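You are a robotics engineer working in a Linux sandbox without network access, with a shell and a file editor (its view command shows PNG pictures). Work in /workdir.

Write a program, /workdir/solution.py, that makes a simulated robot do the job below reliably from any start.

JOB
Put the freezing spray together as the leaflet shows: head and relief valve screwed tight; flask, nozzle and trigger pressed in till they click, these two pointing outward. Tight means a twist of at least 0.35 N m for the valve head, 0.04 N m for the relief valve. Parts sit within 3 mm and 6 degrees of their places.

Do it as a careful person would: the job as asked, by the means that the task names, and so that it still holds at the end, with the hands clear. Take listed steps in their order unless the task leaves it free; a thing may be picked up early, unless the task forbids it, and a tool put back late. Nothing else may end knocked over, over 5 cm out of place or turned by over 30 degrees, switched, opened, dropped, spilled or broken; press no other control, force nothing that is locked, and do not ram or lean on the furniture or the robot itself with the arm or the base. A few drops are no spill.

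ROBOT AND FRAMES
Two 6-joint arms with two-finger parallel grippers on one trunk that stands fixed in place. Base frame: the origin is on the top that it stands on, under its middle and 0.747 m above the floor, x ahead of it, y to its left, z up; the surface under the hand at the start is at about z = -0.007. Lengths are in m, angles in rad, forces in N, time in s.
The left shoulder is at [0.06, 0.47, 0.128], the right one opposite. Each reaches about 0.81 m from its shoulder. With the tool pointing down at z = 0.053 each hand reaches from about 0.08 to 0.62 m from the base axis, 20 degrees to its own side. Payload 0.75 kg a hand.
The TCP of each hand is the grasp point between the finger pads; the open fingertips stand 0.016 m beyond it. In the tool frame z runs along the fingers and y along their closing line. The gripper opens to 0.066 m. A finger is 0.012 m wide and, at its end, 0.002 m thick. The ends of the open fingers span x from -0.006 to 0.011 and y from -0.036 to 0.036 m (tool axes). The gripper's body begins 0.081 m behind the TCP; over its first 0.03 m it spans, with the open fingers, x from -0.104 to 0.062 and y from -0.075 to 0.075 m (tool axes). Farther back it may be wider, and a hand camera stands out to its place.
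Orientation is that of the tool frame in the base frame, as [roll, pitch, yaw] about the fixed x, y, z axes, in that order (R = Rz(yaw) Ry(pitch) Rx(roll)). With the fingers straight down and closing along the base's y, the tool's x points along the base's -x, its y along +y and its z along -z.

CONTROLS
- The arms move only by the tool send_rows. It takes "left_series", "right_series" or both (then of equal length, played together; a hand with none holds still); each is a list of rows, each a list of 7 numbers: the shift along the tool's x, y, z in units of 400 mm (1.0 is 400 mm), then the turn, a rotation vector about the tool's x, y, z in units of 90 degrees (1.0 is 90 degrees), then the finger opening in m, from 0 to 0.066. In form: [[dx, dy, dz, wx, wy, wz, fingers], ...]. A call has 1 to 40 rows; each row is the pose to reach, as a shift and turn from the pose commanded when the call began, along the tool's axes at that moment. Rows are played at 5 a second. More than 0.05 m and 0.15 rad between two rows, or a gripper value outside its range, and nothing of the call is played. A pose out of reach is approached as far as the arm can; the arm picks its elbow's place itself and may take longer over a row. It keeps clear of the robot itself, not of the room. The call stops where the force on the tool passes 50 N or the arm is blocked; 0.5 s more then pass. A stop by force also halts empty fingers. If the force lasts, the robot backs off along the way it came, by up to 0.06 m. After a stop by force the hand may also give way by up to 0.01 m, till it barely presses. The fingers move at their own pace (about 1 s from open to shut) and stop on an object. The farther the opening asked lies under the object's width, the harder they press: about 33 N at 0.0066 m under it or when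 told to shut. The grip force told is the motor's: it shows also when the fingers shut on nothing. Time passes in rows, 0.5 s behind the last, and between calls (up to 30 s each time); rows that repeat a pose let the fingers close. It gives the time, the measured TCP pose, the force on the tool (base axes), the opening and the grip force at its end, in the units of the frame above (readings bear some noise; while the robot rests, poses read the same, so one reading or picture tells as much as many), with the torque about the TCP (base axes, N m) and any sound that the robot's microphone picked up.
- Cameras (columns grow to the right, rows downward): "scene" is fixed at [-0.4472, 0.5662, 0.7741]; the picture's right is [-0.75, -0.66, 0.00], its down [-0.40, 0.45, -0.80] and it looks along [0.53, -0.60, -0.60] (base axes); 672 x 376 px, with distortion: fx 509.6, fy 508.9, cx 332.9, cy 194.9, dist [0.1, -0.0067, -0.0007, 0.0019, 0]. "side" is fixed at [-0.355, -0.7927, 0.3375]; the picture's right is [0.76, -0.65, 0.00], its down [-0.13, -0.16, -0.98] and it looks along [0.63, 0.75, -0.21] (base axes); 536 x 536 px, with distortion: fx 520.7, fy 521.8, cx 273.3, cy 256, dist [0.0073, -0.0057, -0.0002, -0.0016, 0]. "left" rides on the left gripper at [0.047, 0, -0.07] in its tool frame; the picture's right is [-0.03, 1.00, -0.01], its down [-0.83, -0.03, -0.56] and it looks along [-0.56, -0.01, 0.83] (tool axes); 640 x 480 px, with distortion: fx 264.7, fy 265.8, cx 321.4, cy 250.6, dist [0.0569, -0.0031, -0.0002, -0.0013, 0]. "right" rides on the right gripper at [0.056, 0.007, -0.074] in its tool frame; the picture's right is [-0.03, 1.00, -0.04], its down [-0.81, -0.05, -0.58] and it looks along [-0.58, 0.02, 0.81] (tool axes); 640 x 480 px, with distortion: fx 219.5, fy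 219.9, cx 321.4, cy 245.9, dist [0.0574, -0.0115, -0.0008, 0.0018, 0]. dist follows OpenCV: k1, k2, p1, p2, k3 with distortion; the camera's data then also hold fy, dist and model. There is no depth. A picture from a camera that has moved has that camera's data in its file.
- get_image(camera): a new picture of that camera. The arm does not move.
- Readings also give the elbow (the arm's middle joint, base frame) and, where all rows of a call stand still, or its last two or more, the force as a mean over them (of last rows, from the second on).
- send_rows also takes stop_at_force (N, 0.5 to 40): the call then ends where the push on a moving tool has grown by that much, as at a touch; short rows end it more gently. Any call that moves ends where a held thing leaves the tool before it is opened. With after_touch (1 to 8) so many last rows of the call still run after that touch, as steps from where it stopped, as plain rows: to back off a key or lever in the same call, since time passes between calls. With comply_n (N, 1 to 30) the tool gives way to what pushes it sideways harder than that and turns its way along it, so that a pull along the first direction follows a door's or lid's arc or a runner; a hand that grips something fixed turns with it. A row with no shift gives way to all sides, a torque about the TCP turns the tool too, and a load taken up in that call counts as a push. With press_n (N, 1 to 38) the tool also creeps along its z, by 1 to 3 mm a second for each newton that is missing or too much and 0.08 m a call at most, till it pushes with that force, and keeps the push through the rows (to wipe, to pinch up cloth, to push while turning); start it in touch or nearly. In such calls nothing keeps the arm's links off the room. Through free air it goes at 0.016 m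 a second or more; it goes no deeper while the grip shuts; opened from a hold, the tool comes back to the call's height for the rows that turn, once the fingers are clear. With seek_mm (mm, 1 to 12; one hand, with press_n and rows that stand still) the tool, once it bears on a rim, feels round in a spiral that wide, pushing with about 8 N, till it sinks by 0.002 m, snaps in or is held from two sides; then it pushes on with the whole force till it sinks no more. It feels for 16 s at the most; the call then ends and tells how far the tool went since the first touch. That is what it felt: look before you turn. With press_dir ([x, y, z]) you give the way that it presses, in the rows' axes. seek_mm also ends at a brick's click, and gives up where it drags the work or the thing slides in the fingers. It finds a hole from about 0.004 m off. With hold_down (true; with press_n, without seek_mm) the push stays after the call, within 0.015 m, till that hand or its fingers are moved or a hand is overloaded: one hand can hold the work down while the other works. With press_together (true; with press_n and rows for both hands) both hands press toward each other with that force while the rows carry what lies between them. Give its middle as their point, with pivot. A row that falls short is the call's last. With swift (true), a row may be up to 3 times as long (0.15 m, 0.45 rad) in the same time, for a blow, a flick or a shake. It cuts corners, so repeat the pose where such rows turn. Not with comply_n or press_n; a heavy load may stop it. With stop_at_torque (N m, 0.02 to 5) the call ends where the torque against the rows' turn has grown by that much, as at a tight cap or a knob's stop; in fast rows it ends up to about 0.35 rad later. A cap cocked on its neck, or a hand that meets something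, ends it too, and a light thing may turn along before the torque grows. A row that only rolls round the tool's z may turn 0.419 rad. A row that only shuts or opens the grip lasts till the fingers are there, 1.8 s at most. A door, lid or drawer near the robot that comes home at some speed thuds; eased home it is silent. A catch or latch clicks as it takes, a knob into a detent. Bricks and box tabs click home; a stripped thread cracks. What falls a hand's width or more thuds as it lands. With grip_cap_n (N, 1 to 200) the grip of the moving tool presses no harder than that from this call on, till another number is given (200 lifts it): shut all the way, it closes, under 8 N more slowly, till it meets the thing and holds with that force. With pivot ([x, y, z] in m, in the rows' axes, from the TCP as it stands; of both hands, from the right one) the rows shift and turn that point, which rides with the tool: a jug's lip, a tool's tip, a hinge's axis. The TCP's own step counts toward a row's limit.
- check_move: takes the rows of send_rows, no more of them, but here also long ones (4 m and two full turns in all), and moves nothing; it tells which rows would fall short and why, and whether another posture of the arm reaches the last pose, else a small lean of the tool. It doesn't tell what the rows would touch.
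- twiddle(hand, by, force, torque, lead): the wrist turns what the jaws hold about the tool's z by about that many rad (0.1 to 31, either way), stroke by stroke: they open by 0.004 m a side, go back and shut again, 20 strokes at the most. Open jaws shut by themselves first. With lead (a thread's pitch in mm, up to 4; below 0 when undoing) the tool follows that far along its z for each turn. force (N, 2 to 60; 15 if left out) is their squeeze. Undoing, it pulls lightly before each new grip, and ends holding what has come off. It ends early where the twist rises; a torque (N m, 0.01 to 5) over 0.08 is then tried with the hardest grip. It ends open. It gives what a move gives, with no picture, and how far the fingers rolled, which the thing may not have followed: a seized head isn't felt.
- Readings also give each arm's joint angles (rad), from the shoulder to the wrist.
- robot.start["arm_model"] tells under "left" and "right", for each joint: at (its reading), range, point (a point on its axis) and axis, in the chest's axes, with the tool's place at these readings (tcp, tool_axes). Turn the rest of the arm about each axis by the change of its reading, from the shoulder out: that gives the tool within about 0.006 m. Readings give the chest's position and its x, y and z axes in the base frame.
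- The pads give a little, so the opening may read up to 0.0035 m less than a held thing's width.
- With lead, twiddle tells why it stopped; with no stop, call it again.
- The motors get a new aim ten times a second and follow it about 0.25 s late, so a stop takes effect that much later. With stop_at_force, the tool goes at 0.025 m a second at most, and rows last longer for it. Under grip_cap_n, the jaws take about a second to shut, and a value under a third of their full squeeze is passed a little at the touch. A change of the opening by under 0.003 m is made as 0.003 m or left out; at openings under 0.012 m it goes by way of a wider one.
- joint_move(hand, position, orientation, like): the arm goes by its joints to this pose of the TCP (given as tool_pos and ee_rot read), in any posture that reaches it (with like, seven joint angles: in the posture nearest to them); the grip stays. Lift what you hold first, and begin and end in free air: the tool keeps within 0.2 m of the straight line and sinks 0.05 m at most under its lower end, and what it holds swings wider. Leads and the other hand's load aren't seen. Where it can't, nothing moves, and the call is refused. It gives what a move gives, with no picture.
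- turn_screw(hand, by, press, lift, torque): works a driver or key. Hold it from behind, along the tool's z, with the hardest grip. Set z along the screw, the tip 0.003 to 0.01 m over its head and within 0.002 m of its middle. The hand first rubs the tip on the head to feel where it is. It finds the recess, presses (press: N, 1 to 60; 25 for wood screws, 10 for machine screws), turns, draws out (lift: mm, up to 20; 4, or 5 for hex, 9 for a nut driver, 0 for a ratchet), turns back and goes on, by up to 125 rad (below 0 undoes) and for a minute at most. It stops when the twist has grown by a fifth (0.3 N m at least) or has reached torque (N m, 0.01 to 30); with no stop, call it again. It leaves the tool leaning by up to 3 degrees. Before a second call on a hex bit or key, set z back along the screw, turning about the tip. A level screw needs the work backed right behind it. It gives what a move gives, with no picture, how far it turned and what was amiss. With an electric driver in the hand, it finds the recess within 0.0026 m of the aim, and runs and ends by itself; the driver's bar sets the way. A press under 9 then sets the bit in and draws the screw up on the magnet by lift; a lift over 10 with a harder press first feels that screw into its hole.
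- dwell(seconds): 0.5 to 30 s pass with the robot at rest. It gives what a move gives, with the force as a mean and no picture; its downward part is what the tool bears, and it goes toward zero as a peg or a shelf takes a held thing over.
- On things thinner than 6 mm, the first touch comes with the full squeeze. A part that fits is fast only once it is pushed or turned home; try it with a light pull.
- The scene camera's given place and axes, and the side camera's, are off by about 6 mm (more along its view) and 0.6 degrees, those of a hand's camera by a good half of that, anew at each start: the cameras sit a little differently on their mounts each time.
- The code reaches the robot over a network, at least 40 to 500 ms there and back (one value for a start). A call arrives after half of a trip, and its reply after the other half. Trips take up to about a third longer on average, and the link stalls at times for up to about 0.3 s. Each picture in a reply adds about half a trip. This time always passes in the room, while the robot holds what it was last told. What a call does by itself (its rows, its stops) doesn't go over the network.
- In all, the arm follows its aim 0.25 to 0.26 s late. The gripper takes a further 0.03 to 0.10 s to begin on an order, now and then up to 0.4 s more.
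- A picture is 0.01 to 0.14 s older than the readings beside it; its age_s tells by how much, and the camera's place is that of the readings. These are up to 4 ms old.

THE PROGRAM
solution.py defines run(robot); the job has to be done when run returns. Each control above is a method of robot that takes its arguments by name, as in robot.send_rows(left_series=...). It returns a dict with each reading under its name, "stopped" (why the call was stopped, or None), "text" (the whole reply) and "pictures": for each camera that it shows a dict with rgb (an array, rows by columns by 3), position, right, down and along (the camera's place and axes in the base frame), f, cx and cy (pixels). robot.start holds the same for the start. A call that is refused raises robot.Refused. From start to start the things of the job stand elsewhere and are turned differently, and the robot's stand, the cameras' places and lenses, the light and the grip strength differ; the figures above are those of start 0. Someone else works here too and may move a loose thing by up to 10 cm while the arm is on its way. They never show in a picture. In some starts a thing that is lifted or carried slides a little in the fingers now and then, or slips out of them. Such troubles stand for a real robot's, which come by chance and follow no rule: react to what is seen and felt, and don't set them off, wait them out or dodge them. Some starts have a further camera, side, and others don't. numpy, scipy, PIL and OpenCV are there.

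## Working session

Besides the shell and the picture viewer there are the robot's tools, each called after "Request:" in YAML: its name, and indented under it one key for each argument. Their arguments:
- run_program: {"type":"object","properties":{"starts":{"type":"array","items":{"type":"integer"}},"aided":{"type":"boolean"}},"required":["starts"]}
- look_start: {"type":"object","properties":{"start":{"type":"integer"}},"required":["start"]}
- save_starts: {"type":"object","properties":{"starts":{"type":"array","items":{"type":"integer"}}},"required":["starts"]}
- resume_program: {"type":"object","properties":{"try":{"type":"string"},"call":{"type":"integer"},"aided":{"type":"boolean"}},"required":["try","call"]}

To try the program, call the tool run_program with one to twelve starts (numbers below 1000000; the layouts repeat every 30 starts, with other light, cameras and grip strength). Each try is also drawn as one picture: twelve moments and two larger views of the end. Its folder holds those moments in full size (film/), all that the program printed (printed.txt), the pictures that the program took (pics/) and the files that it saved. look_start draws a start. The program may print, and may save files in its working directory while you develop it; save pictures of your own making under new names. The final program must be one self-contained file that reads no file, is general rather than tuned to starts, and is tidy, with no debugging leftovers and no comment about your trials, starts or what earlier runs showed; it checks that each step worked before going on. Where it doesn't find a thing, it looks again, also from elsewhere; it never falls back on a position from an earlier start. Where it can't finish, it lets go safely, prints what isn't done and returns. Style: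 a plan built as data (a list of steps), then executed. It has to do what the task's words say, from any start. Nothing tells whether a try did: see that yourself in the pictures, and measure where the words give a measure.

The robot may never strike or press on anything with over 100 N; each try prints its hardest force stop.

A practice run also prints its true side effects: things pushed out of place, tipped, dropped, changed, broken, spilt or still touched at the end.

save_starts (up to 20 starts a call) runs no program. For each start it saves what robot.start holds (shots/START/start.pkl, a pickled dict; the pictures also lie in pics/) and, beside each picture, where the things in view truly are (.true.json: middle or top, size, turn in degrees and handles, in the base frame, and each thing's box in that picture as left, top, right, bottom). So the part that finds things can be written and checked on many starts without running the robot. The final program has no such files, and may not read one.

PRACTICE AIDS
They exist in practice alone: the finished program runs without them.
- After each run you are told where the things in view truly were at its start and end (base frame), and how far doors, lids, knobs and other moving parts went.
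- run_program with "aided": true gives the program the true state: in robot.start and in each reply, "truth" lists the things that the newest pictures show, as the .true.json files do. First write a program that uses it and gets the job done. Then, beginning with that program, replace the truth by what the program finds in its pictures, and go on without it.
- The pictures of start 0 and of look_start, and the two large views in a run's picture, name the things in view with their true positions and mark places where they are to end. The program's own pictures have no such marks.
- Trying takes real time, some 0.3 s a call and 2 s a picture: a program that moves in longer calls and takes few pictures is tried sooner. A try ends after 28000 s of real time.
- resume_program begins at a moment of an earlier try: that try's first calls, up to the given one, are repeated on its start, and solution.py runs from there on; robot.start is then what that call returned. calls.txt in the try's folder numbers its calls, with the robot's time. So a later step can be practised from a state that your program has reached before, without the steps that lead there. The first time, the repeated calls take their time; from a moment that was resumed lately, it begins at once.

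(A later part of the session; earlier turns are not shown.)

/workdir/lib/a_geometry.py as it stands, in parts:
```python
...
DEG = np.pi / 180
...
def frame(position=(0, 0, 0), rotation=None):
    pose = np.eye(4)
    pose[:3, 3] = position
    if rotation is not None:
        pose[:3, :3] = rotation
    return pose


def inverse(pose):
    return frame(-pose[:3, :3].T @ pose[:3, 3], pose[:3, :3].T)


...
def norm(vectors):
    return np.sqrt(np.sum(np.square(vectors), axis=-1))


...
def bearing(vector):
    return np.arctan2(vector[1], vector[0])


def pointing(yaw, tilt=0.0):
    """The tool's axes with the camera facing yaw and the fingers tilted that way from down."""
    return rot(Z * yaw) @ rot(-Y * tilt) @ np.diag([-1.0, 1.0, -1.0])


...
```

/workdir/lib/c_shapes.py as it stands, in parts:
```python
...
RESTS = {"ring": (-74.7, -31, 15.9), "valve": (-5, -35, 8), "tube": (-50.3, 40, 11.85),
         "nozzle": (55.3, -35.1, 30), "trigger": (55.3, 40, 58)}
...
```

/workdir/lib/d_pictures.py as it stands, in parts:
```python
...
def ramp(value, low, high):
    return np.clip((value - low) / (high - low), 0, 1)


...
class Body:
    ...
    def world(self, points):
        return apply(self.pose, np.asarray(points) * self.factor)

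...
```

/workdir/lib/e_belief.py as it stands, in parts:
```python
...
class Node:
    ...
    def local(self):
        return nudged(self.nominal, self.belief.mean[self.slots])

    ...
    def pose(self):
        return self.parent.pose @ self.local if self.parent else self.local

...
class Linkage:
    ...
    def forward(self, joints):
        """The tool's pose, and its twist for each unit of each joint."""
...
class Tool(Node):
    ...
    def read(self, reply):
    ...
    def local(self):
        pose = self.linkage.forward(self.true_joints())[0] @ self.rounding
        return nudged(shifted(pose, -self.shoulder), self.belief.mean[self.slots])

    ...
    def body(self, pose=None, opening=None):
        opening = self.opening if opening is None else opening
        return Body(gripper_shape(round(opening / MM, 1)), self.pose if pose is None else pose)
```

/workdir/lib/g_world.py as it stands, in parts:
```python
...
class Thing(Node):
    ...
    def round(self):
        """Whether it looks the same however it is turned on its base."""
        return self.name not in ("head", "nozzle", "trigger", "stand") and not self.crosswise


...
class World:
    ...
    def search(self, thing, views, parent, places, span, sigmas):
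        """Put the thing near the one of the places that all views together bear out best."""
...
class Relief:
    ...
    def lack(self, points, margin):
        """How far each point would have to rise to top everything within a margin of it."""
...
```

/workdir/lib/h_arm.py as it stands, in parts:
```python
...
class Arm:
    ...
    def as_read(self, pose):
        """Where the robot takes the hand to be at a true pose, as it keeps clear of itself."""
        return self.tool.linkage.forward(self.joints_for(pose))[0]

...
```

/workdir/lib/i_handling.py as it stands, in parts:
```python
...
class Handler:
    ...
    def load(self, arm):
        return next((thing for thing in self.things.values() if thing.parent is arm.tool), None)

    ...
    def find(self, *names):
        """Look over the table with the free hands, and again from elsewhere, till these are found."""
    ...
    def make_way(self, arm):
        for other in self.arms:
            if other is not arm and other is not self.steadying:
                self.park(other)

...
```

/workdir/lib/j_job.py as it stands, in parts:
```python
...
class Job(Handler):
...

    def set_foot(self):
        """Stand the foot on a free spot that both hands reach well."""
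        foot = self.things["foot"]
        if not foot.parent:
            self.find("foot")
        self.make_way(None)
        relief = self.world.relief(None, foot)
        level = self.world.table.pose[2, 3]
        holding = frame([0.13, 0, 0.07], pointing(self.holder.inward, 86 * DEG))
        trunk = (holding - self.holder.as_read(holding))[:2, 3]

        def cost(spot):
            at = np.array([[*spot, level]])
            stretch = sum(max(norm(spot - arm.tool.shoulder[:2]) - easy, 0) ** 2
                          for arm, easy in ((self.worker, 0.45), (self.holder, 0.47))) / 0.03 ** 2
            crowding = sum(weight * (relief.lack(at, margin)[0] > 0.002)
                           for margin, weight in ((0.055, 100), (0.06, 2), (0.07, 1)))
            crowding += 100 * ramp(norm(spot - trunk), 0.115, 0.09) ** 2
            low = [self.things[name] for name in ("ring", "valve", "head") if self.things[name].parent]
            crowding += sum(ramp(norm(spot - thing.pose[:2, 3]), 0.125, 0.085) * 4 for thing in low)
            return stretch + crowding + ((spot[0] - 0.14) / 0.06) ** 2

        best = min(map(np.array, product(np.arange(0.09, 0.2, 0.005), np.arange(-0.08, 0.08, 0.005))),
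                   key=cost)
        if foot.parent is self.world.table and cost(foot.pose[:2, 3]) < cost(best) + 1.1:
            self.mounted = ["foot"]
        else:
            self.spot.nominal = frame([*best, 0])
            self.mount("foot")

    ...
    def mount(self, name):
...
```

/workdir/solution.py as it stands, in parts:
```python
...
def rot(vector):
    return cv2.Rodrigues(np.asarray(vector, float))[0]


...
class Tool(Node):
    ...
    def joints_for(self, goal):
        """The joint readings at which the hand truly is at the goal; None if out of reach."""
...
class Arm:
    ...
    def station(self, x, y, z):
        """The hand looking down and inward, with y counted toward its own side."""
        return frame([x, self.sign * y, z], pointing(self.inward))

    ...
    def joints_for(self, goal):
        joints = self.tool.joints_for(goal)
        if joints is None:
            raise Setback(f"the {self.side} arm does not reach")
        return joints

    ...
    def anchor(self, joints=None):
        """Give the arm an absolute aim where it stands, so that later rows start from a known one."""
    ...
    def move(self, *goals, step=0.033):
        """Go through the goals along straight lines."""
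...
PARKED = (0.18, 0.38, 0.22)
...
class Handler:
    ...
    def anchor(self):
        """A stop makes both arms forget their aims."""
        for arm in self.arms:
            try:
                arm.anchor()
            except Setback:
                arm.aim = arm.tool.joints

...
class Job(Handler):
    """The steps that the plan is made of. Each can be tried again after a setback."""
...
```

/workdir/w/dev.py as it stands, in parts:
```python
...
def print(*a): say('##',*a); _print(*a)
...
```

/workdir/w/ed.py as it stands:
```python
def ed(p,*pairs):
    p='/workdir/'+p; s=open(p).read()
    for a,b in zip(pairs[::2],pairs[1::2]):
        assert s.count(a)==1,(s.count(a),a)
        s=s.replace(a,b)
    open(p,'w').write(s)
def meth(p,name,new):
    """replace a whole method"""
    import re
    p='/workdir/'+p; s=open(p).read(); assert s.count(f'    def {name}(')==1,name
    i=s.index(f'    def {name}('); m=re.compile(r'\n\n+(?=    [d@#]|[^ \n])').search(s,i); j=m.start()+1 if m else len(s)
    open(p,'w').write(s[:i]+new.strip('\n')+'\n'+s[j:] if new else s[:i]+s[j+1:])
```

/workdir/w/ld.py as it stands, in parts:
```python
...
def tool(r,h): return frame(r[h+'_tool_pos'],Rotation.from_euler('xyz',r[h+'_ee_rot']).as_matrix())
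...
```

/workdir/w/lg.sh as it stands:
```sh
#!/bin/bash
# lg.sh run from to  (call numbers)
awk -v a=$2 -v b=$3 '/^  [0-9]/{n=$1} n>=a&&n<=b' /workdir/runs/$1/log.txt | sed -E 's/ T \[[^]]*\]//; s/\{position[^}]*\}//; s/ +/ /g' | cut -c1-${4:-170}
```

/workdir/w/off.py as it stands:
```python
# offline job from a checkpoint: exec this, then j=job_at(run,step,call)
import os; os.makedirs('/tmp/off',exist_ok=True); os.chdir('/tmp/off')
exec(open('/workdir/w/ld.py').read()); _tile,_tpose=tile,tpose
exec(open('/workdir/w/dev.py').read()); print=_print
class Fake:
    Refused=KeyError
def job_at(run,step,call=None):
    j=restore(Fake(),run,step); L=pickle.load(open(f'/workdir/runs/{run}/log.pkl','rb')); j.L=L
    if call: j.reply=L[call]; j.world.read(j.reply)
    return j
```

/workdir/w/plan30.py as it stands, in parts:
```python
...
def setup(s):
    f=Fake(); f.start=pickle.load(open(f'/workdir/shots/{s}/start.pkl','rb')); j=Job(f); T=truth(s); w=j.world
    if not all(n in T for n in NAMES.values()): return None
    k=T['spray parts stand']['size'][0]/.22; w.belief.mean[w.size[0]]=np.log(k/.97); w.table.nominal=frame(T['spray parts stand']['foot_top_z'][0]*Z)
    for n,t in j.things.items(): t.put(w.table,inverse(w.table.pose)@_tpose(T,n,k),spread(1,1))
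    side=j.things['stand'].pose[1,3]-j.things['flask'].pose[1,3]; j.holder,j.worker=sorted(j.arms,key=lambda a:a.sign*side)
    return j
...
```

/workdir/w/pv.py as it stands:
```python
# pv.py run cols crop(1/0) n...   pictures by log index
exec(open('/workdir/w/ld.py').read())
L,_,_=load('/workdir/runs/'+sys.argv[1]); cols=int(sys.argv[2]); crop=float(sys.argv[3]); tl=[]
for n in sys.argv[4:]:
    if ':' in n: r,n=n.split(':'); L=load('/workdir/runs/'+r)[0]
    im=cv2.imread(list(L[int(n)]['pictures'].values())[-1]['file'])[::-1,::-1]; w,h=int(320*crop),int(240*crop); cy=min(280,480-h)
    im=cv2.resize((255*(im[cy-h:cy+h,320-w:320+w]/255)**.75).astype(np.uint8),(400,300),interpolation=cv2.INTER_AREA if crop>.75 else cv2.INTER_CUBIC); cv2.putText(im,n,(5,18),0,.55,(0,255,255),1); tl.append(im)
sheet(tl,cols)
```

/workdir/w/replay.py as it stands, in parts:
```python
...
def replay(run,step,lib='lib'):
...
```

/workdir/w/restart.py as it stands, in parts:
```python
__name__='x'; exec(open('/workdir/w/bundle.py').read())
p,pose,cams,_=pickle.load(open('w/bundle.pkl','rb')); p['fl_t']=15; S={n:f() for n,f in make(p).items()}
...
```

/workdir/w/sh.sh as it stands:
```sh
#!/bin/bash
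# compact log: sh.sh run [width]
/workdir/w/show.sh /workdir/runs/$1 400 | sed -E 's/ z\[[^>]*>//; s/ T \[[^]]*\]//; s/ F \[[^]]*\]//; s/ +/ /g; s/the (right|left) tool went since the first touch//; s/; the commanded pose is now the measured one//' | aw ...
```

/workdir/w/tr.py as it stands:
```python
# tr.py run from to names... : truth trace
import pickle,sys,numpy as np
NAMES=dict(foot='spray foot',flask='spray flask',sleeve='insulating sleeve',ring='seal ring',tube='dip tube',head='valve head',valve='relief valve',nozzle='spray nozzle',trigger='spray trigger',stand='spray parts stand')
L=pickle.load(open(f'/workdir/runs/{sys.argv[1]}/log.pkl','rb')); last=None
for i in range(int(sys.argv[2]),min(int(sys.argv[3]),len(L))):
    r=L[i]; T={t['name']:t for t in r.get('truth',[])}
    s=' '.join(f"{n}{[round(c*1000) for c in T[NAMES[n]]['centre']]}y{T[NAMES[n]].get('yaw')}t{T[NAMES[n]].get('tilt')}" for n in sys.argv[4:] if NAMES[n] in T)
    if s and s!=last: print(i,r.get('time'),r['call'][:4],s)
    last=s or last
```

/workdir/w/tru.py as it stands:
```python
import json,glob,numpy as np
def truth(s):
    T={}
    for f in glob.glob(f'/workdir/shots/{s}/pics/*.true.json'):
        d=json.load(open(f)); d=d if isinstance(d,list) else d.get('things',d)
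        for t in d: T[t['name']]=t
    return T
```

```bash
cd /workdir && export OMP_NUM_THREADS=1 OPENBLAS_NUM_THREADS=1; cat > /tmp/e3.py <<'E'
exec(open('/workdir/w/ed.py').read())
meth('lib/j_job.py','set_foot','''
    def spot_costs(self, spots):
        """How ill spots suit the spray: far for an arm, or close to the trunk or to other things."""
        relief = self.world.relief(None, self.things["foot"])
        points = np.c_[spots, np.full(len(spots), self.world.table.pose[2, 3])]
        holding = frame([0.13, 0, 0.07], pointing(self.holder.inward, 86 * DEG))
        trunk = (holding - self.holder.as_read(holding))[:2, 3]
        costs = ((spots[:, 0] - 0.14) / 0.06) ** 2
        costs += 100 * ramp(norm(spots - trunk), 0.115, 0.09) ** 2
        for arm, easy in ((self.worker, 0.45), (self.holder, 0.47)):
            reach = norm(spots - arm.tool.shoulder[:2])
            costs += 11 * ramp(reach, easy, easy + 0.1) ** 2 + 60 * ramp(reach, 0.5, 0.56) ** 2
        for margin, weight in ((0.055, 100), (0.06, 2), (0.07, 1)):
            costs += weight * (relief.lack(points, margin) > 0.002)
        for low in (self.things[name] for name in ("ring", "valve", "head")):
            costs += 4 * bool(low.parent) * ramp(norm(spots - low.pose[:2, 3]), 0.125, 0.085)
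        return costs

    def set_foot(self):
        """Stand the foot on a free spot that both hands reach well."""
        foot = self.things["foot"]
        if not foot.parent:
            self.find("foot")
        self.make_way(None)
        grid = product(np.arange(0.09, 0.252, 0.005), np.arange(-0.08, 0.082, 0.005))
        spots = np.array([foot.pose[:2, 3], *grid])
        costs = self.spot_costs(spots)
        if foot.parent is self.world.table and costs[0] < costs.min() + 1.1:
            self.mounted = ["foot"]
        else:
            self.spot.nominal = frame([*spots[costs.argmin()], 0])
            self.mount("foot")
''')
E
python /tmp/e3.py; sed -n '/^def norm/,/^def unit/p;/^def ramp/,+3p' lib/a_geometry.py; grep -n "shoulder" lib/e_belief.py; cat > /tmp/sp.py <<'E'
__name__='x'
exec(open('/workdir/w/plan30.py').read())
for s in list(range(30))+[37,41,47,51,53,55,77]:
    j=setup(s)
    if not j: continue
    spots=np.array(list(product(np.arange(0.09, 0.252, 0.005), np.arange(-0.08, 0.082, 0.005)))); c=j.spot_costs(spots); b=spots[c.argmin()]
    print(s,(b*1000).round().astype(int),'c%.0f W%.0f H%.0f'%(c.min(),1000*norm(b-j.worker.tool.shoulder[:2]),1000*norm(b-j.holder.tool.shoulder[:2])),end=' | ')
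E
sed -i "s/^__name__='x'/__name__='builtins'/" /tmp/sp.py; python /tmp/sp.py
```

```text
def norm(vectors):
    return np.sqrt(np.sum(np.square(vectors), axis=-1))


def unit(vectors):
127:        self.shoulder = self.linkage.points[0]
128:        mount = Node(belief, None, frame(self.shoulder), spread(8, 0.4))
145:        """Each joint is off by a constant; shoulder and elbow also bend with their lever."""
154:        return nudged(shifted(pose, -self.shoulder), self.belief.mean[self.slots])
170:        joints = self.linkage.solve(shifted(goal, self.shoulder) @ inverse(self.rounding), guess)
0 [125 -10] c1 W465 H484 | 1 [125  10] c2 W484 H464 | 2 [125 -10] c1 W465 H484 | 3 [120  30] c5 W504 H444 | 4 [180  10] c3 W495 H475 | 5 [115  25] c7 W498 H448 | 6 [125  20] c3 W494 H455 | 7 [250  -5] c17 W512 H502 | 8 [125 -10] c1 W465 H484 | 9 [115  25] c6 W498 H448 | 10 [125 -10] c1 W465 H484 | 11 [125 -10] c1 W465 H484 | 12 [115  30] c6 W503 H444 | 13 [125 -10] c1 W464 H485 | 14 [125  -5] c1 W470 H479 | 15 [185   5] c3 W491 H481 | 16 [115   0] c4 W473 H473 | 17 [125 -10] c1 W464 H484 | 18 [125   0] c1 W474 H475 | 19 [125 -10] c1 W465 H484 | 20 [150   0] c1 W479 H479 | 21 [115  20] c6 W493 H453 | 22 [125  -5] c1 W470 H479 | 23 [115  20] c6 W493 H453 | 24 [125 -10] c1 W465 H484 | 25 [125  15] c2 W489 H460 | 26 [125 -10] c1 W465 H484 | 28 [125  10] c1 W464 H484 | 29 [135  -5] c1 W471 H481 | 37 [250 -10] c19 W516 H498 | 41 [125 -10] c1 W464 H485 | 47 [125 -10] c1 W465 H484 | 51 [115  20] c6 W493 H453 | 53 [115  20] c6 W493 H453 | 55 [125  15] c2 W489 H460 | 77 [125 -10] c1 W464 H484 | 
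```

```bash
cd /workdir && grep -n "points" lib/b_solids.py | head -20; w/sh.sh 081_start166 200 | awk '/^== 14/{f=1} f' | head -16;  w/sh.sh 081_start171 200 | awk '/^== 5/{f=1} f' | head -24
```

```text
33:        self.points = apply(self.pose, self.rim)
47:        points = np.vstack([self.rim, self.spun(a + (b - a) * share[:, None], angle)])
51:        return (apply(self.pose, points), steps @ turn, out @ turn,
54:    def blocks(self, points, ends):
55:        """Which of the segments from the points to the ends pass through the surface."""
56:        p = apply(self.back, points)
77:    """The convex hull of some points."""
96:        self.points, self.steps, *self.faces = map(np.array, zip(*samples))
99:        return self.points, self.steps, *edge_kinds(eye - self.points, *self.faces, True, False)
101:    def blocks(self, points, ends):
102:        gap = points @ self.planes[:, :3].T + self.planes[:, 3]
103:        rate = (ends - points) @ self.planes[:, :3].T + 1e-9
137:        self.points = np.vstack([solid.points for solid in solids])
138:        self.middle = (self.points.min(0) + self.points.max(0)) / 2
139:        self.radius = norm(self.points - self.middle).max() + 3
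147:    def blocks(self, points, ends):
148:        ends = np.broadcast_to(ends, points.shape)
149:        way = ends - points
150:        t = np.clip(dot(self.middle - points, way) / dot(way, way), 0, 1)
151:        near = norm(points + t[:, None] * way - self.middle) < self.radius
== 14 drop nozzle call 627 real 2948 k 0.943
in hand nozzle swing -14 [ 0.7 -0.1 1. ] [0.3 0.2] op -0.8
search nozzle 1 False [ 3.6 -0.1 39.9] -0 <nozzle [0.05, -0.214, 0.006] y-42.0 t90
search nozzle 1 False [ 3.6 -0.1 39.9] -0 <nozzle [0.05, -0.214, 0.006] y-42.0 t90
## dropped nozzle 90
== 15 mount nozzle call 651 real 3089 k 0.943
search nozzle 4 False [ 3.6 -0.1 39.9] -0 <nozzle [0.05, -0.214, 0.006] y-42.0 t90
search nozzle 4 False [ 3.6 -0.1 39.9] -0 <nozzle [0.05, -0.214, 0.006] y-42.0 t90
search nozzle 4 True [ 51.3 -182.6 0.9] -42 <nozzle [0.05, -0.214, 0.006] y-42.0 t90
 675 t975.0 {right: 2} [ 52. -238.4 17.2] op16.1 g0.1 stops so far: 1, the hardest at 69 N stopped in row 2 (right hand): the force on the tool passed its limit at 69 N (the readings are from after th
## Setback (press the nozzle on, pointing outward): stopped in row 2 (right hand): the force on the tool passed its limit at 69 N (the readings are from after the stop)
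== None recover call 677 real 3440 k 0.943
== 15 mount nozzle call 681 real 3468 k 0.943
 692 t994.9 {right: 2} [ 51.5 -239. 17.1] op16.6 g1.3 stops so far: 2, the hardest at 69 N stopped in row 2 (right hand): the force on the tool passed its limit at 54 N (the readings are from after th
## Setback (press the nozzle on, pointing outward): stopped in row 2 (right hand): the force on the tool passed its limit at 54 N (the readings are from after the stop)
== None recover call 694 real 3501 k 0.943
== 5 mount tube call 200 real 472 k 0.919
search tube 1 False [217.5 -38.2 4.8] -58 <tube [0.201, -0.001, 0.01] y4.0 t89
search tube 1 False [217.5 -38.2 4.8] -58 <tube [0.201, -0.001, 0.01] y4.0 t89
## Setback (hang the dip tube into the flask): the tube is not where it was
== None recover call 202 real 475 k 0.919
search tube 1 False [217.5 -38.2 9.8] -58 <tube [0.201, -0.001, 0.01] y4.0 t89
search tube 1 False [217.5 -38.2 9.8] -58 <tube [0.201, -0.001, 0.01] y4.0 t89
== 5 mount tube call 206 real 480 k 0.919
search tube 8 False [217.5 -38.2 9.8] -58 <tube [0.201, -0.001, 0.01] y4.0 t89
search tube 8 False [217.5 -38.2 9.8] -58 <tube [0.201, -0.001, 0.01] y4.0 t89
 243 t371.7 {right: 2} [198.1 48.4 19.6] op22.4 g0.1 stopped in row 2 (right hand): the held thing left the tool
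## Setback (hang the dip tube into the flask): stopped in row 2 (right hand): the held thing left the tool
== None recover call 245 real 592 k 0.918
== 5 mount tube call 248 real 603 k 0.918
search tube 1 False [209.3 -47.2 3.7] -175 <tube [0.188, -0.013, 0.01] y-6.0 t89
search tube 1 False [209.3 -47.2 3.7] -175 <tube [0.188, -0.013, 0.01] y-6.0 t89
## Setback (hang the dip tube into the flask): the tube is not where it was
== None recover call 250 real 607 k 0.918
search tube 1 False [209.3 -47.2 8.7] -175 <tube [0.188, -0.013, 0.01] y-6.0 t89
search tube 1 False [209.3 -47.2 8.7] -175 <tube [0.188, -0.013, 0.01] y-6.0 t89
== 5 mount tube call 254 real 613 k 0.918
search tube 8 False [209.3 -47.2 8.7] -175 <tube [0.188, -0.013, 0.01] y-6.0 t89
search tube 8 False [209.3 -47.2 8.7] -175 <tube [0.188, -0.013, 0.01] y-6.0 t89
## Setback (hang the dip tube into the flask): the tube is not where it was
```

```bash
cd /workdir && export OMP_NUM_THREADS=1 OPENBLAS_NUM_THREADS=1; w/lg.sh 081_start166 664 676 120; python w/tr.py 081_start166 664 677 nozzle stand | cut -c1-120; python w/tr.py 081_start171 0 250 tube stand | cut -c1-120 | uniq -f3 | head -20;  w/lg.sh 081_start171 228 244 120; grep "^==" runs/081_start171/log.txt | head -6
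```

```text
 664 t964.1 {right: 3} [ 54.8 -239.1 35.1] F [1.8, -0.6, 8.6] op16.6 g0.1
 665 t965.1 {right: 2} [ 54.8 -237.6 36.5] F [-0.1, 13.3, -3.4] op16.6 g0.0
 666 t966.1 {right: 2} [ 54.7 -237.5 36.6] F [2.1, 12.5, -4.3] op16.6 g0.1
 667 t967.1 {right: 2} [ 53.6 -236.9 36.6] F [-2.0, 11.4, -4.5] op16.6 g0.0
 668 t968.1 {right: 2} [ 54.1 -236.9 36.6] F [-3.3, 9.9, -5.1] op16.6 g0.2
 669 t969.1 {right: 2} [ 54.1 -236.9 36.6] F [1.2, 11.3, -5.1] op16.6 g0.0
 670 t970.1 {right: 2} [ 54.1 -236.9 36.6] F [2.1, 11.4, -4.8] op16.6 g0.0
 671 t971.1 {right: 2} [ 54.1 -236.9 37.1] F [1.0, 10.6, -9.6] op16.6 g0.1
 672 t972.1 {right: 2} [ 53.5 -236.7 37.1] F [-0.9, 3.1, 2.1] op16.6 g0.0
 673 t973.7 {right: 5} [ 52.2 -238.1 17.2] F [2.4, -11.4, 28.7] op16.9 g1.0
 fit 674r nozzle sup0.94 seen0.80 len358 m0.7 [ 0.1 0.2 0.2 -0.1 0.1 -0.2]
 675 t975.0 {right: 2} [ 52. -238.4 17.2] F [-0.5, -1.2, -6.5] op16.1 g0.1 stops so far: 1, the hardest at 69 N stopped 
 676 t975.8 joint_movel {} [126.8 -0.2 77. ] F [-1.0, 7.2, -0.6] op49.1 g30.7 stops so far: 1, the hardest at 69 N
664 964.1 send nozzle[50, -214, 6]y-42.0t90 stand[211, -128, 49]y-104.0t0
0 0.0 star tube[212, -38, 56]y22.0t5 stand[204, -121, 45]y-58.0t0
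182 249.6 send tube[201, -1, 10]y4.0t89 stand[205, -121, 45]y-58.0t0
240 368.5 send tube[200, -1, 10]y6.0t89 stand[205, -121, 45]y-58.0t0
243 371.7 send tube[188, -5, 10]y-10.0t89 stand[205, -122, 45]y-58.0t0
247 376.7 send tube[188, -13, 10]y-6.0t89 stand[205, -122, 45]y-58.0t0
 229 t357.5 {right: 7} [195.4 29.4 52.9] F [-6.3, -29.1, -1.3] op23.1 g0.0
 fit 230r tube sup0.75 seen0.81 len511 m3.3 [ 1.2 -0.6 -0.1 -0.3 0.2 1. ]
 231 t358.9 {right: 3} [196.5 32.7 47.1] F [-0.5, -7.6, 6.0] op23.1 g0.1
 232 t359.9 {right: 2} [199.1 46. 43.7] F [-8.0, -36.0, -3.0] op23.1 g0.1
 233 t360.9 {right: 2} [199.7 47.8 44.7] F [-7.5, -36.7, -3.9] op23.1 g0.1
 234 t361.9 {right: 2} [199.8 49.5 48.2] F [1.8, 9.0, -1.4] op23.1 g0.0
 235 t363.0 {right: 2} [199.7 47.6 45.3] F [-1.1, -3.5, 2.3] op23.1 g0.1
 236 t364.0 {right: 2} [200. 49.7 46.4] F [3.5, 8.9, 2.8] op23.1 g0.0
 237 t364.9 {right: 2} [199.7 49.2 50.7] F [-3.5, -16.0, -2.6] op23.1 g0.1
 238 t365.9 {right: 2} [199.5 47.8 43.2] F [-8.2, -38.2, -3.3] op23.1 g0.0
 239 t366.9 {right: 2} [199.7 48.6 40.8] F [9.8, 41.3, 0.1] op23.1 g0.0
 240 t368.5 {right: 5} [198. 40.2 32.6] F [9.5, 35.0, 6.8] op22.1 g4.5
 fit 241r tube sup0.56 seen0.63 len495 m1.6 [-0.5 -0.6 -0.3 -0.1 0.8 0.4]
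 242 t370.5 {right: 3} [198.2 41.5 30. ] F [1.3, 9.4, 12.5] op24.1 g10.6
 243 t371.7 {right: 2} [198.1 48.4 19.6] F [4.2, 16.2, 1.9] op22.4 g0.1 stopped in row 2 (right hand): the held thing le
 244 t372.5 joint_movel {} [179.3 376.8 221.6] F [2.8, -2.7, 5.5] op66.0 g0.1
== 0 survey call 0 real 0 k 0.970
== 1 set_foot call 21 real 190 k 0.917
== 2 mount flask call 49 real 248 k 0.919
== 3 mount sleeve call 110 real 325 k 0.920
== 4 lay_ring call 168 real 397 k 0.921
== 5 mount tube call 200 real 472 k 0.919
```

```bash
cd /workdir && export OMP_NUM_THREADS=1 OPENBLAS_NUM_THREADS=1; python - <<'E'
import pickle
L=pickle.load(open('/workdir/runs/081_start166/log.pkl','rb'))
print(L[673]['right_ee_rot'],[(t['name'],t['centre'],t.get('foot_top_z')) for t in L[673]['truth'] if 'nozz' in t['name'] or 'stand' in t['name']])
L=pickle.load(open('/workdir/runs/081_start171/log.pkl','rb'))
print(L[180]['right_ee_rot'],[(t['name'],t['centre']) for t in L[175]['truth'] if 'ring' in t['name'] or 'tube' in t['name']])
E
w/lg.sh 081_start171 172 184 110 | grep -v fit; python w/pv.py 081_start166 3 1 674 081_start171:$(grep get_image runs/081_start171/calls.txt | awk '$1+0>174 && $1+0<182{print $1}' | tail -1) 241
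```

```text
[-2.789, 0.271, -0.597] [('spray nozzle', [0.05, -0.214, 0.006], [-0.002, 0.014]), ('spray parts stand', [0.211, -0.128, 0.049], [0.0, 0.099])]
[3.122, -0.338, 0.573] [('seal ring', [0.14, -0.077, 0.014]), ('dip tube', [0.212, -0.038, 0.056])]
 172 t239.4 {right: 4} [137.3 -83.4 54. ] F [1.8, 2.6, 7.3] op52.0 g0.1
 174 t240.8 {right: 3} [137.7 -83.4 46.5] F [-0.5, 3.5, 8.1] op52.0 g0.0
 175 t241.8 {right: 2} [137.4 -84.4 46. ] F [0.2, -6.8, 2.1] op52.0 g0.1
 176 t243.4 {right: 5} [137.7 -83.9 23.1] F [0.7, 3.7, 6.5] op52.0 g0.1
 178 t244.6 {right: 2} [137.7 -84.5 20.5] F [1.4, -3.9, 4.8] op52.0 g0.2
 179 t245.6 {right: 2} [136.7 -85.4 19.9] F [-1.8, -5.6, -0.4] op52.0 g0.1
 180 t246.7 {right: 2} [138. -84.8 20.2] F [-1.4, -4.3, -1.1] op52.0 g0.2
 181 t247.6 {right: 2} [137.6 -85. 20. ] F [0.2, -1.3, -0.5] op52.0 g0.1
 182 t249.6 {right: 4} [136.6 -85.3 19.7] F [-2.0, -2.1, -2.4] op35.4 g0.2
 184 t252.2 {right: 6} [136.6 -86.3 41.7] F [-0.5, -2.7, -11.8] op35.4 g0.1
```

View /workdir/w/a.png

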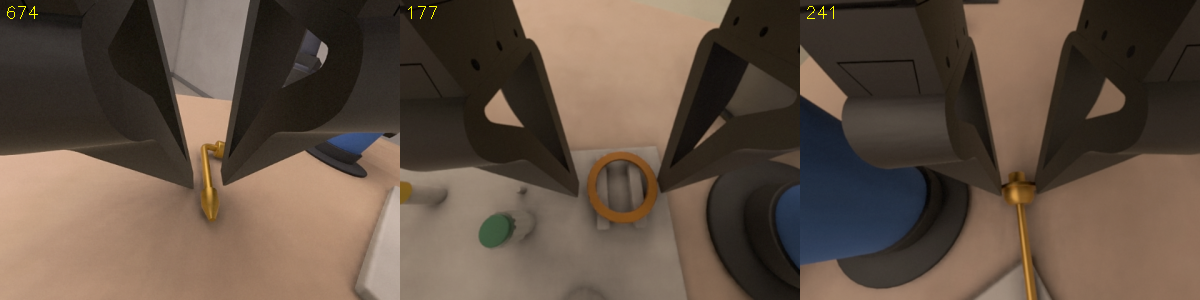

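```bash
cd /workdir && export OMP_NUM_THREADS=1 OPENBLAS_NUM_THREADS=1; cat > w/fell.py <<'E'
# which balanced parts fell, and in which step
import pickle,glob,re,sys,os
N=dict(tube='dip tube',trigger='spray trigger',nozzle='spray nozzle'); P=dict(tube=(17,21,23,25,26,27),trigger=(3,6,7,16,17,19,20,22,24,26,28,29),nozzle=(11,13,22,23,26)); out={n:[] for n in N}
for f in sorted(glob.glob('/workdir/runs/*/log.pkl')):
    d=os.path.dirname(f); r=os.path.basename(d)
    if r[:3]<sys.argv[1] or not os.path.exists(d+'/log.txt'): continue
    lay=int(re.search(r'start(\d+)',r)[1])%30; st=[(int(m[2]),m[1]) for m in re.finditer(r'^== \S+ (.*?) call (\d+)',open(d+'/log.txt').read(),re.M)]
    if not any('lay_ring' in s for _,s in st): continue
    L=pickle.load(open(f,'rb'))
    for n in N:
        if lay not in P[n]: continue
        end=min([c for c,s in st if n in s or 'drop' in s]+[len(L)]); res='ok' if end<len(L) else '(ok)'
        for i in range(end):
            t=[t for t in L[i].get('truth',[]) if t['name']==N[n]]
            if t and t[0]['tilt']>25: res='FELL@'+[s for c,s in [(0,'?')]+st if c<=i][-1].replace(' ','_')+str(i); break
        out[n].append(f'{lay}/{r[:3]}:{res}')
for n in N: print(n,*sorted(out[n]))
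E
python w/fell.py 040; sed -n 76,100p lib/b_solids.py
```

```text
tube 17/056:FELL@lay_ring158 17/057:FELL@lay_ring177 21/078:FELL@lay_ring151 21/081:FELL@lay_ring182 23/081:ok 26/054:ok 26/081:ok
trigger 16/057:FELL@lay_ring141 16/081:ok 17/056:(ok) 17/057:(ok) 19/054:(ok) 20/054:(ok) 20/056:(ok) 20/057:ok 22/056:(ok) 22/057:ok 26/054:(ok) 26/081:ok 7/054:FELL@lay_ring180 7/056:FELL@lay_ring149 7/081:(ok)
nozzle 11/078:ok 11/081:ok 13/078:ok 22/056:FELL@lay_ring173 22/057:FELL@lay_ring174 23/081:ok 26/054:(ok) 26/081:ok
class Block:
    """The convex hull of some points."""

    def __init__(self, colour, corners):
        self.colour = colour
        corners = np.array(corners, float)
        hull = ConvexHull(corners)
        self.planes = hull.equations
        sides = {}
        for face, neighbours in enumerate(hull.neighbors):
            for other in neighbours:
                if self.planes[face, :3] @ self.planes[other, :3] < 0.995:
                    shared = sorted(set(hull.simplices[face]) & set(hull.simplices[other]))
                    sides[tuple(shared)] = self.planes[face, :3], self.planes[other, :3]
        samples = []
        for (i, j), faces in sorted(sides.items()):
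            way = corners[j] - corners[i]
            count = int(np.clip(norm(way) / 1.7, 2, 30))
            samples += [(corners[i] + way * (k + 0.5) / count, way / count, *faces)
                        for k in range(count)]
        self.points, self.steps, *self.faces = map(np.array, zip(*samples))

    def edges(self, eye):
        return self.points, self.steps, *edge_kinds(eye - self.points, *self.faces, True, False)
```

```bash
cd /workdir && export OMP_NUM_THREADS=1 OPENBLAS_NUM_THREADS=1; cat > /tmp/sp.py <<'E'
__name__='builtins'
exec(open('/workdir/w/plan30.py').read())
O={n:[] for n in('tube','trigger','nozzle')}
for s in list(range(30))+[37,41,47,51,53,55,77]:
    j=setup(s)
    if not j: continue
    st=j.things['stand']
    for n in O:
        t=j.things[n]; o=j.world.body(st).local(t.pose[:3,3])-RESTS[n]; l=inverse(st.pose)@t.pose
        if norm(o[:2])>(4 if n!='tube' else 13) or s<2: O[n].append(f'{s}:{o.round().astype(int).tolist()}y{bearing(l[:3,0])/DEG:.0f}t{(l[:2,2]/DEG).round().astype(int).tolist()}'.replace(' ',''))
for n in O: print(n,*O[n])
E
python /tmp/sp.py; python w/pv.py 081_start166 3 .6 $(grep get_image runs/081_start166/calls.txt | awk '$1+0>640 && $1+0<662{print $1}' | sed -n '4p;5p') 081_start176:$(grep -m1 "mount tube" runs/081_start176/log.txt | awk '{print $6}' | xargs -I{} sh -c "grep get_image runs/081_start176/calls.txt | awk '\$1+0>{}{print \$1; exit}'")
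```

```text
tube 0:[0,0,0]y-3t[0,0] 1:[0,0,0]y131t[0,0] 17:[-26,-1,-2]y177t[0,0] 21:[-21,15,-2]y80t[0,0] 23:[-24,7,-2]y-169t[0,0] 25:[-25,1,-2]y-38t[0,0] 26:[22,11,-2]y76t[0,0] 47:[-26,-1,-2]y177t[0,0] 51:[-21,15,-2]y80t[0,0] 53:[-22,7,-2]y-169t[0,0] 55:[-25,1,-2]y-38t[0,0] 77:[-26,-1,-2]y177t[0,0]
trigger 0:[0,0,0]y-0t[0,0] 1:[-1,0,0]y-0t[0,0] 3:[12,-1,0]y-2t[0,0] 6:[-14,-4,-1]y-0t[0,0] 7:[13,-2,-4]y2t[0,0] 16:[-15,2,-3]y22t[0,0] 17:[-14,-2,-2]y18t[0,0] 19:[5,9,0]y8t[0,0] 20:[11,1,0]y-2t[0,0] 22:[0,11,0]y-4t[0,0] 24:[10,6,-2]y-7t[0,0] 26:[9,6,0]y-6t[0,0] 28:[-14,2,-3]y7t[0,0] 29:[7,7,0]y-9t[0,0] 37:[13,-2,-4]y2t[0,0] 47:[-14,0,-2]y16t[0,0] 77:[-14,-2,-2]y18t[0,0]
nozzle 0:[0,0,0]y-0t[0,0] 1:[0,0,0]y0t[0,0] 11:[54,-15,-1]y135t[0,0] 13:[33,-18,0]y74t[0,0] 22:[11,-3,0]y22t[0,0] 23:[44,21,0]y-99t[0,0] 26:[56,1,0]y-165t[0,0] 41:[54,-15,-1]y135t[0,0] 53:[44,21,0]y-99t[0,0]
```

View /workdir/w/a.png

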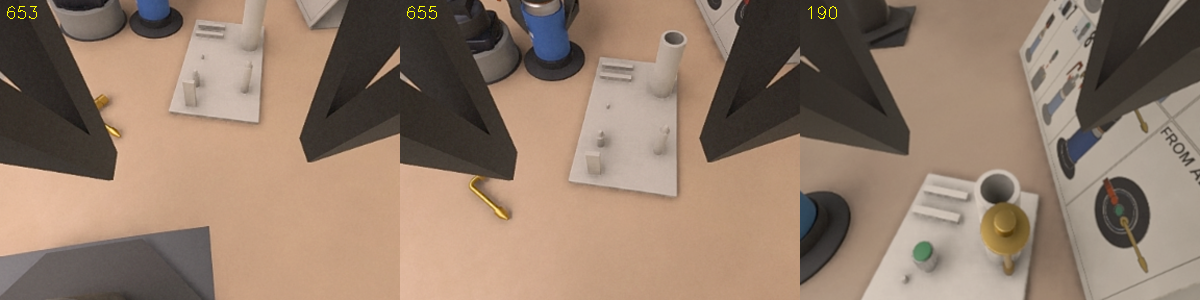

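```bash
cd /workdir && export OMP_NUM_THREADS=1 OPENBLAS_NUM_THREADS=1; grep -i "refused" runs/081_start164/log.txt | head -2 | cut -c1-400; grep -n "joint_move" runs/081_start164/calls.txt | tail -8 | cut -c1-250; cat w/dry.py; sed -n '/^class Linkage/,$p' lib/e_belief.py
```

```text
## Setback (press the nozzle on, pointing outward): a move was refused: it found no way there; nothing moved
## Setback (press the nozzle on, pointing outward): a move was refused: row 1 steps farther than a row can; nothing moved
1:1 1.0 s joint_move
2:2 1.8 s joint_move
289:289 385.1 s joint_move
import sys; sys.path.insert(0,'/workdir/w')
from replay import *
import traceback
def dry(run,step):
    G,j,r,L=replay(run,step); globals().update({k:v for k,v in G.items() if k[0]!='_' and k not in('print','run')})
    def call(control,**kw):
        for a in j.arms:
            if kw.get('hand')==a.side: q=a.aim
            elif a.side+'_series' in kw:
                q=a.aim; P=a.tool.linkage.forward(q)[0]
                for row in kw[a.side+'_series']:
                    q=a.tool.linkage.solve(P@frame(np.array(row[:3])*.4,rot(np.array(row[3:6])*np.pi/2)),q); assert q is not None
            else: continue
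            q=2*q-a.aim_for(q,q-a.aim); P=a.tool.linkage.forward(q)[0]; j.reply=dict(j.reply); j.n+=1
            j.reply.update({a.side+'_joint angles':np.insert(q,2,0),a.side+'_tool_pos':P[:3,3],a.side+'_ee_rot':Rotation.from_matrix(P[:3,:3]).as_euler('xyz'),a.side+'_opening':a.fingers or j.width(j.cur),'stopped':None,'text':''})
        j.world.read(j.reply); return j.reply
    j.n=0; j.call=call; j.look=lambda a,*N:dict.fromkeys(N,.4); j.check_hold=lambda a,n,*N:dict.fromkeys(N,.4); j.review=lambda *a:True
    return j
if __name__=='__main__':
  import numpy; rng=numpy.random.default_rng(0)
  for name,step in(('tube',6),('trigger',12),('nozzle',13),('valve',10)):
    for k in range(8):
        j=dry('078_start138',step); t=j.things[name]; j.cur=name; a=j.worker
        t.put(j.world.table,frame([rng.uniform(.22,.3),rng.uniform(-.25,0),.008],rot(Z*rng.uniform(0,7))@rot(X*(-1)**k*np.pi/2)),spread(1,1))
        g=j.grasp(a,name); P=j.carrier(name).pose@j.perch(a,name,g)@g; q=a.tool.joints_for(P)
        print(name,f'swing {a.swing(t.pose@g)/DEG:.0f} ',None if q is None else q/DEG,end=' ')
        try: j.fetch(name); print('ok',j.n)
        except Exception as e: print('FAIL',j.n,[f'{f.name}:{f.lineno}' for f in traceback.extract_tb(e.__traceback__)][1:],e)
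class Linkage:
    """An arm's kinematics as the motors know them."""

    def __init__(self, model, chest):
        self.rest, self.limits, points, axes = (np.array(model[key], float)[JOINTS]
                                                for key in ("at", "range", "point", "axis"))
        self.points, self.axes = points + chest, unit(axes)
        turn = Rotation.from_matrix(np.transpose(model["tool_axes"])).as_matrix()
        self.tool = frame(np.add(model["tcp"], chest), turn)

    def forward(self, joints):
        """The tool's pose, and its twist for each unit of each joint."""
        pose, points, axes = np.eye(4), [], []
        for point, axis, angle in zip(self.points, self.axes, joints - self.rest):
            points.append(apply(pose, point))
            axes.append(pose[:3, :3] @ axis)
            turn = rot(axis * angle)
            pose = pose @ frame(point - turn @ point, turn)
        pose = pose @ self.tool
        return pose, np.c_[np.cross(axes, pose[:3, 3] - points), axes].T

    def solve(self, goal, joints):
        """The joint angles near the given ones that reach the goal; None if there are none."""
        for _ in range(40):
            pose, slopes = self.forward(joints)
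            miss = twist_between(pose, goal)
            if norm(miss) < 1e-6:
                inside = (joints > self.limits[:, 0] + 0.03) & (joints < self.limits[:, 1] - 0.03)
                return joints if inside.all() else None
            step = np.linalg.solve(slopes.T @ slopes + 1e-5 * np.eye(6), slopes.T @ miss)
            joints = wrap(joints + step * min(1, 0.4 / abs(step).max()))
        return None


class Tool(Node):
    """Where a hand truly is: its reading, corrected for the errors of the arm."""

    DRIFT = spread(0.7, 0.17)

    def __init__(self, belief, side, start):
        self.side = side
        self.linkage = Linkage(start["arm_model"][side], start["chest position"])
        self.shoulder = self.linkage.points[0]
        mount = Node(belief, None, frame(self.shoulder), spread(8, 0.4))
        super().__init__(belief, mount, sigmas=self.DRIFT)
        self.errors = belief.add([0.03] * 6 + [0.02] * 2)
        self.joints = self.linkage.rest
        self.read(start)

    def read(self, reply):
        joints = np.array(reply[self.side + "_joint angles"])[JOINTS]
        self.belief.fade(self.slots, np.exp(-norm(joints - self.joints)), self.DRIFT)
        self.joints, self.opening = joints, reply[self.side + "_opening"]
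        self.stated = frame(reply[self.side + "_tool_pos"],
                            Rotation.from_euler("xyz", reply[self.side + "_ee_rot"]).as_matrix())
        pose, self.jacobian = self.linkage.forward(joints)
        self.rounding = inverse(pose) @ self.stated

    @staticmethod
    def error_model(jacobian):
        """Each joint is off by a constant; shoulder and elbow also bend with their lever."""
        return np.c_[np.eye(6), np.diag(jacobian[2])[:, 1:3]]

    def true_joints(self):
        return self.joints + self.error_model(self.jacobian) @ self.belief.mean[self.errors]

    @property
    def local(self):
        pose = self.linkage.forward(self.true_joints())[0] @ self.rounding
        return nudged(shifted(pose, -self.shoulder), self.belief.mean[self.slots])

    def local_slopes(self):
        slopes = super().local_slopes()
        jacobian = self.linkage.forward(self.true_joints())[1]
        slopes[:, self.errors] = jacobian @ self.error_model(self.jacobian)
        return slopes

    def joints_for(self, goal):
        """The joint readings at which the hand truly is at the goal; None if out of reach."""
        goal = nudged(inverse(self.parent.pose) @ goal, -self.belief.mean[self.slots])
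        ahead = bearing(goal[:3, 3] - 0.2 * goal[:3, 2])
        sense, tilt = self.linkage.axes[0, 2], np.arctan2(norm(goal[:2, 2]), -goal[2, 2])
        turn = pointing(ahead, tilt).T @ goal[:3, :3]
        roll = np.arctan2(turn[1, 0] - turn[0, 1], turn[0, 0] + turn[1, 1])
        guess = np.array([sense * ahead, 0, 1.6 + 0.7 * tilt, 0, 1.5 - 1.7 * tilt, sense * roll])
        joints = self.linkage.solve(shifted(goal, self.shoulder) @ inverse(self.rounding), guess)
        if joints is None:
            return None
        errors = self.error_model(self.linkage.forward(joints)[1])
        return joints - errors @ self.belief.mean[self.errors]

    def body(self, pose=None, opening=None):
        opening = self.opening if opening is None else opening
        return Body(gripper_shape(round(opening / MM, 1)), self.pose if pose is None else pose)
```

```bash
cd /workdir && cat > w/x6.py <<'E'

def run(robot):
    j=Job(robot); j.anchor(); a=j.arms[1]
    a.move(frame([0.22,-.4,.24],a.pose[:3,:3]),a.station(*PARKED))
    for st in (PARKED,(0.16,0.16,0.28)):
        a.move(a.station(*st))
        for roll in (0,90,-90,180):
            c=np.array([.125,-.03,.29]); yaw=bearing(c-a.tool.shoulder)-a.sign*18*DEG
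            g=frame(c,pointing(yaw,90*DEG)@rot(roll*DEG*Z)); q=a.joints_for(g); q0=a.tool.joints
            try: a.anchor(q); r='ok'
            except Setback as s: r=str(s)
            try: a.anchor(a.joints_for(a.station(*st))); r+=' back'
            except Setback as s: r+=' BACK '+str(s)
            print(st,roll,(q0/DEG).round(),(q/DEG).round(),r)
E
cat w/build.sh; cat lib/*.py w/x6.py > solution.py
```

```text
#!/bin/bash
# build.sh [final | experiment files...]
cd /workdir
if [ "$1" = final ]; then cat lib/*.py > solution.py; else cat lib/*.py "$@" w/dev.py > solution.py; fi
python3 -m py_compile solution.py && wc -l solution.py
```

Request:
run_program:
  starts: [0]

```text
start 0: the program ran to its end; ended at 67 s after 21 calls; force stops 0; side effects: none; picture: runs/082_start0/film.png
truly, at the start (base frame, m): spray foot middle [0.134, -0.01, 0.006], turned -97.0 degrees; insulating sleeve middle [0.205, 0.312, 0.031], turned -121.0 degrees; seal ring middle [0.104, -0.141, 0.011]; dip tube middle [0.171, -0.178, 0.057], turned -103.0 degrees; spray flask middle [0.213, 0.189, 0.056], turned -133.0 degrees; valve head middle [0.148, 0.131, 0.018], turned -88.0 degrees; relief valve middle [0.07, -0.227, 0.017], turned -145.0 degrees; spray nozzle middle [0.074, -0.296, 0.041], turned -100.0 degrees; spray trigger middle [0.15, -0.296, 0.037], turned 80.0 degrees; drying beads tub middle [0.449, -0.695, 0.038], turned -134.0 degrees; spray parts stand middle [0.123, -0.22, 0.045], turned -100.0 degrees
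truly, at the end (base frame, m): spray foot middle [0.134, -0.01, 0.006], turned -97.0 degrees; insulating sleeve middle [0.205, 0.312, 0.031], turned -121.0 degrees; seal ring middle [0.104, -0.141, 0.011]; dip tube middle [0.171, -0.178, 0.057], turned -103.0 degrees; spray flask middle [0.213, 0.189, 0.056], turned -133.0 degrees; valve head middle [0.148, 0.131, 0.018], turned -88.0 degrees; relief valve middle [0.07, -0.227, 0.017], turned -145.0 degrees; spray nozzle middle [0.074, -0.296, 0.041], turned -100.0 degrees; spray trigger middle [0.15, -0.296, 0.037], turned 80.0 degrees; spray parts stand middle [0.123, -0.22, 0.045], turned -100.0 degrees; leaflet middle [0.443, 0.026, 0.123], turned -84.0 degrees
(0.18, 0.38, 0.22) 0 [ 37. -40. 126.  -0.  95. -54.] [ 68. -11. 130. -52. -42.  44.] ok back
(0.18, 0.38, 0.22) 90 [ 37. -40. 126.   0.  95. -53.] [ 68. -11. 130. -52. -42. 134.] ok back
(0.18, 0.38, 0.22) -90 [ 37. -40. 126.   0.  95. -53.] [ 68. -11. 130. -52. -42. -46.] ok back
(0.18, 0.38, 0.22) 180 [ 37. -40. 126.  -0.  95. -53.] [  68.  -11.  130.  -52.  -42. -136.] ok back
(0.16, 0.16, 0.28) 0 [ 72.  -6.  87.   0.  99. -18.] [ 68. -11. 130. -52. -42.  44.] ok back
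(0.16, 0.16, 0.28) 90 [ 72.  -6.  87.  -0.  99. -17.] [ 68. -11. 130. -52. -42. 134.] ok back
(0.16, 0.16, 0.28) -90 [ 72.  -6.  87.  -0.  99. -18.] [ 68. -11. 130. -52. -42. -46.] ok back
(0.16, 0.16, 0.28) 180 [ 72.  -6.  87.  -0.  99. -18.] [  68.  -11.  130.  -52.  -42. -136.] ok back
```

```bash
cd /workdir && export OMP_NUM_THREADS=1 OPENBLAS_NUM_THREADS=1; cat > /tmp/r2.py <<'E'
import sys; sys.path.insert(0,'/workdir/w')
from replay import *
import numpy as np
G,j,r,L=replay('081_start164',15,'old/v081'); D=np.pi/180
def anchor(a,q=None):
    print('from',(a.tool.joints/D).round(),'to',(q/D).round(),'\nread',a.tool.linkage.forward(q)[0][:3].round(3),'\nholder',j.holder.tool.stated[:3].round(3),'limits',(a.tool.linkage.limits/D).round().tolist(),'\nlocal',j.things['nozzle'].local[:3].round(3), r.i); sys.exit()
G['Arm'].anchor=anchor
j.mount('nozzle')
E
timeout 550 python /tmp/r2.py 2>&1 | tail -12
```

```text
from [ 39. -40. 127.  -1.  93. -53.] to [ 75.  -6. 132. -36. -41. 116.] 
read [[-1.  -0.  -0.1  0.1]
 [-0.1 -0.   1.  -0. ]
 [-0.   1.  -0.   0.3]] 
holder [[ 0.   1.   0.1  0.1]
 [ 0.1  0.1 -1.   0. ]
 [-1.   0.  -0.1  0.1]] limits [[-175.0, 175.0], [-104.0, 70.0], [2.0, 178.0], [-175.0, 175.0], [-105.0, 126.0], [-175.0, 175.0]] 
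local [[ 1.   0.2 -0.  -0. ]
 [ 0.   0.   1.  -0. ]
 [ 0.2 -1.   0.   0. ]] 763
```

```bash
cd /workdir && cat > w/x6.py <<'E'

def run(robot):
    j=Job(robot); j.anchor(); a=j.arms[1]
    a.move(frame([0.22,-.4,.24],a.pose[:3,:3]),a.station(*PARKED))
    for st in (PARKED,(0.16,0.16,0.28),(0.22,0.25,0.28)):
        a.move(a.station(*st))
        for q in ([75,-6,132,-36,-41,116],[85,-6,132,-36,-41,116],[75,-6,132,-36,-41,-64],[75,4,122,-36,-41,-154]):
            q=np.array(q)*DEG; q0=a.tool.joints
            try: a.anchor(q); r='ok'
            except Setback as s: r=str(s)
            try: a.anchor(a.joints_for(a.station(*st))); r+=' back'
            except Setback as s: r+=' BACK '+str(s)
            print(st,(q/DEG).round(),a.tool.linkage.forward(q)[0][:3,3].round(3),r)
E
cat lib/*.py w/x6.py > solution.py
```

```text
(no output)
```

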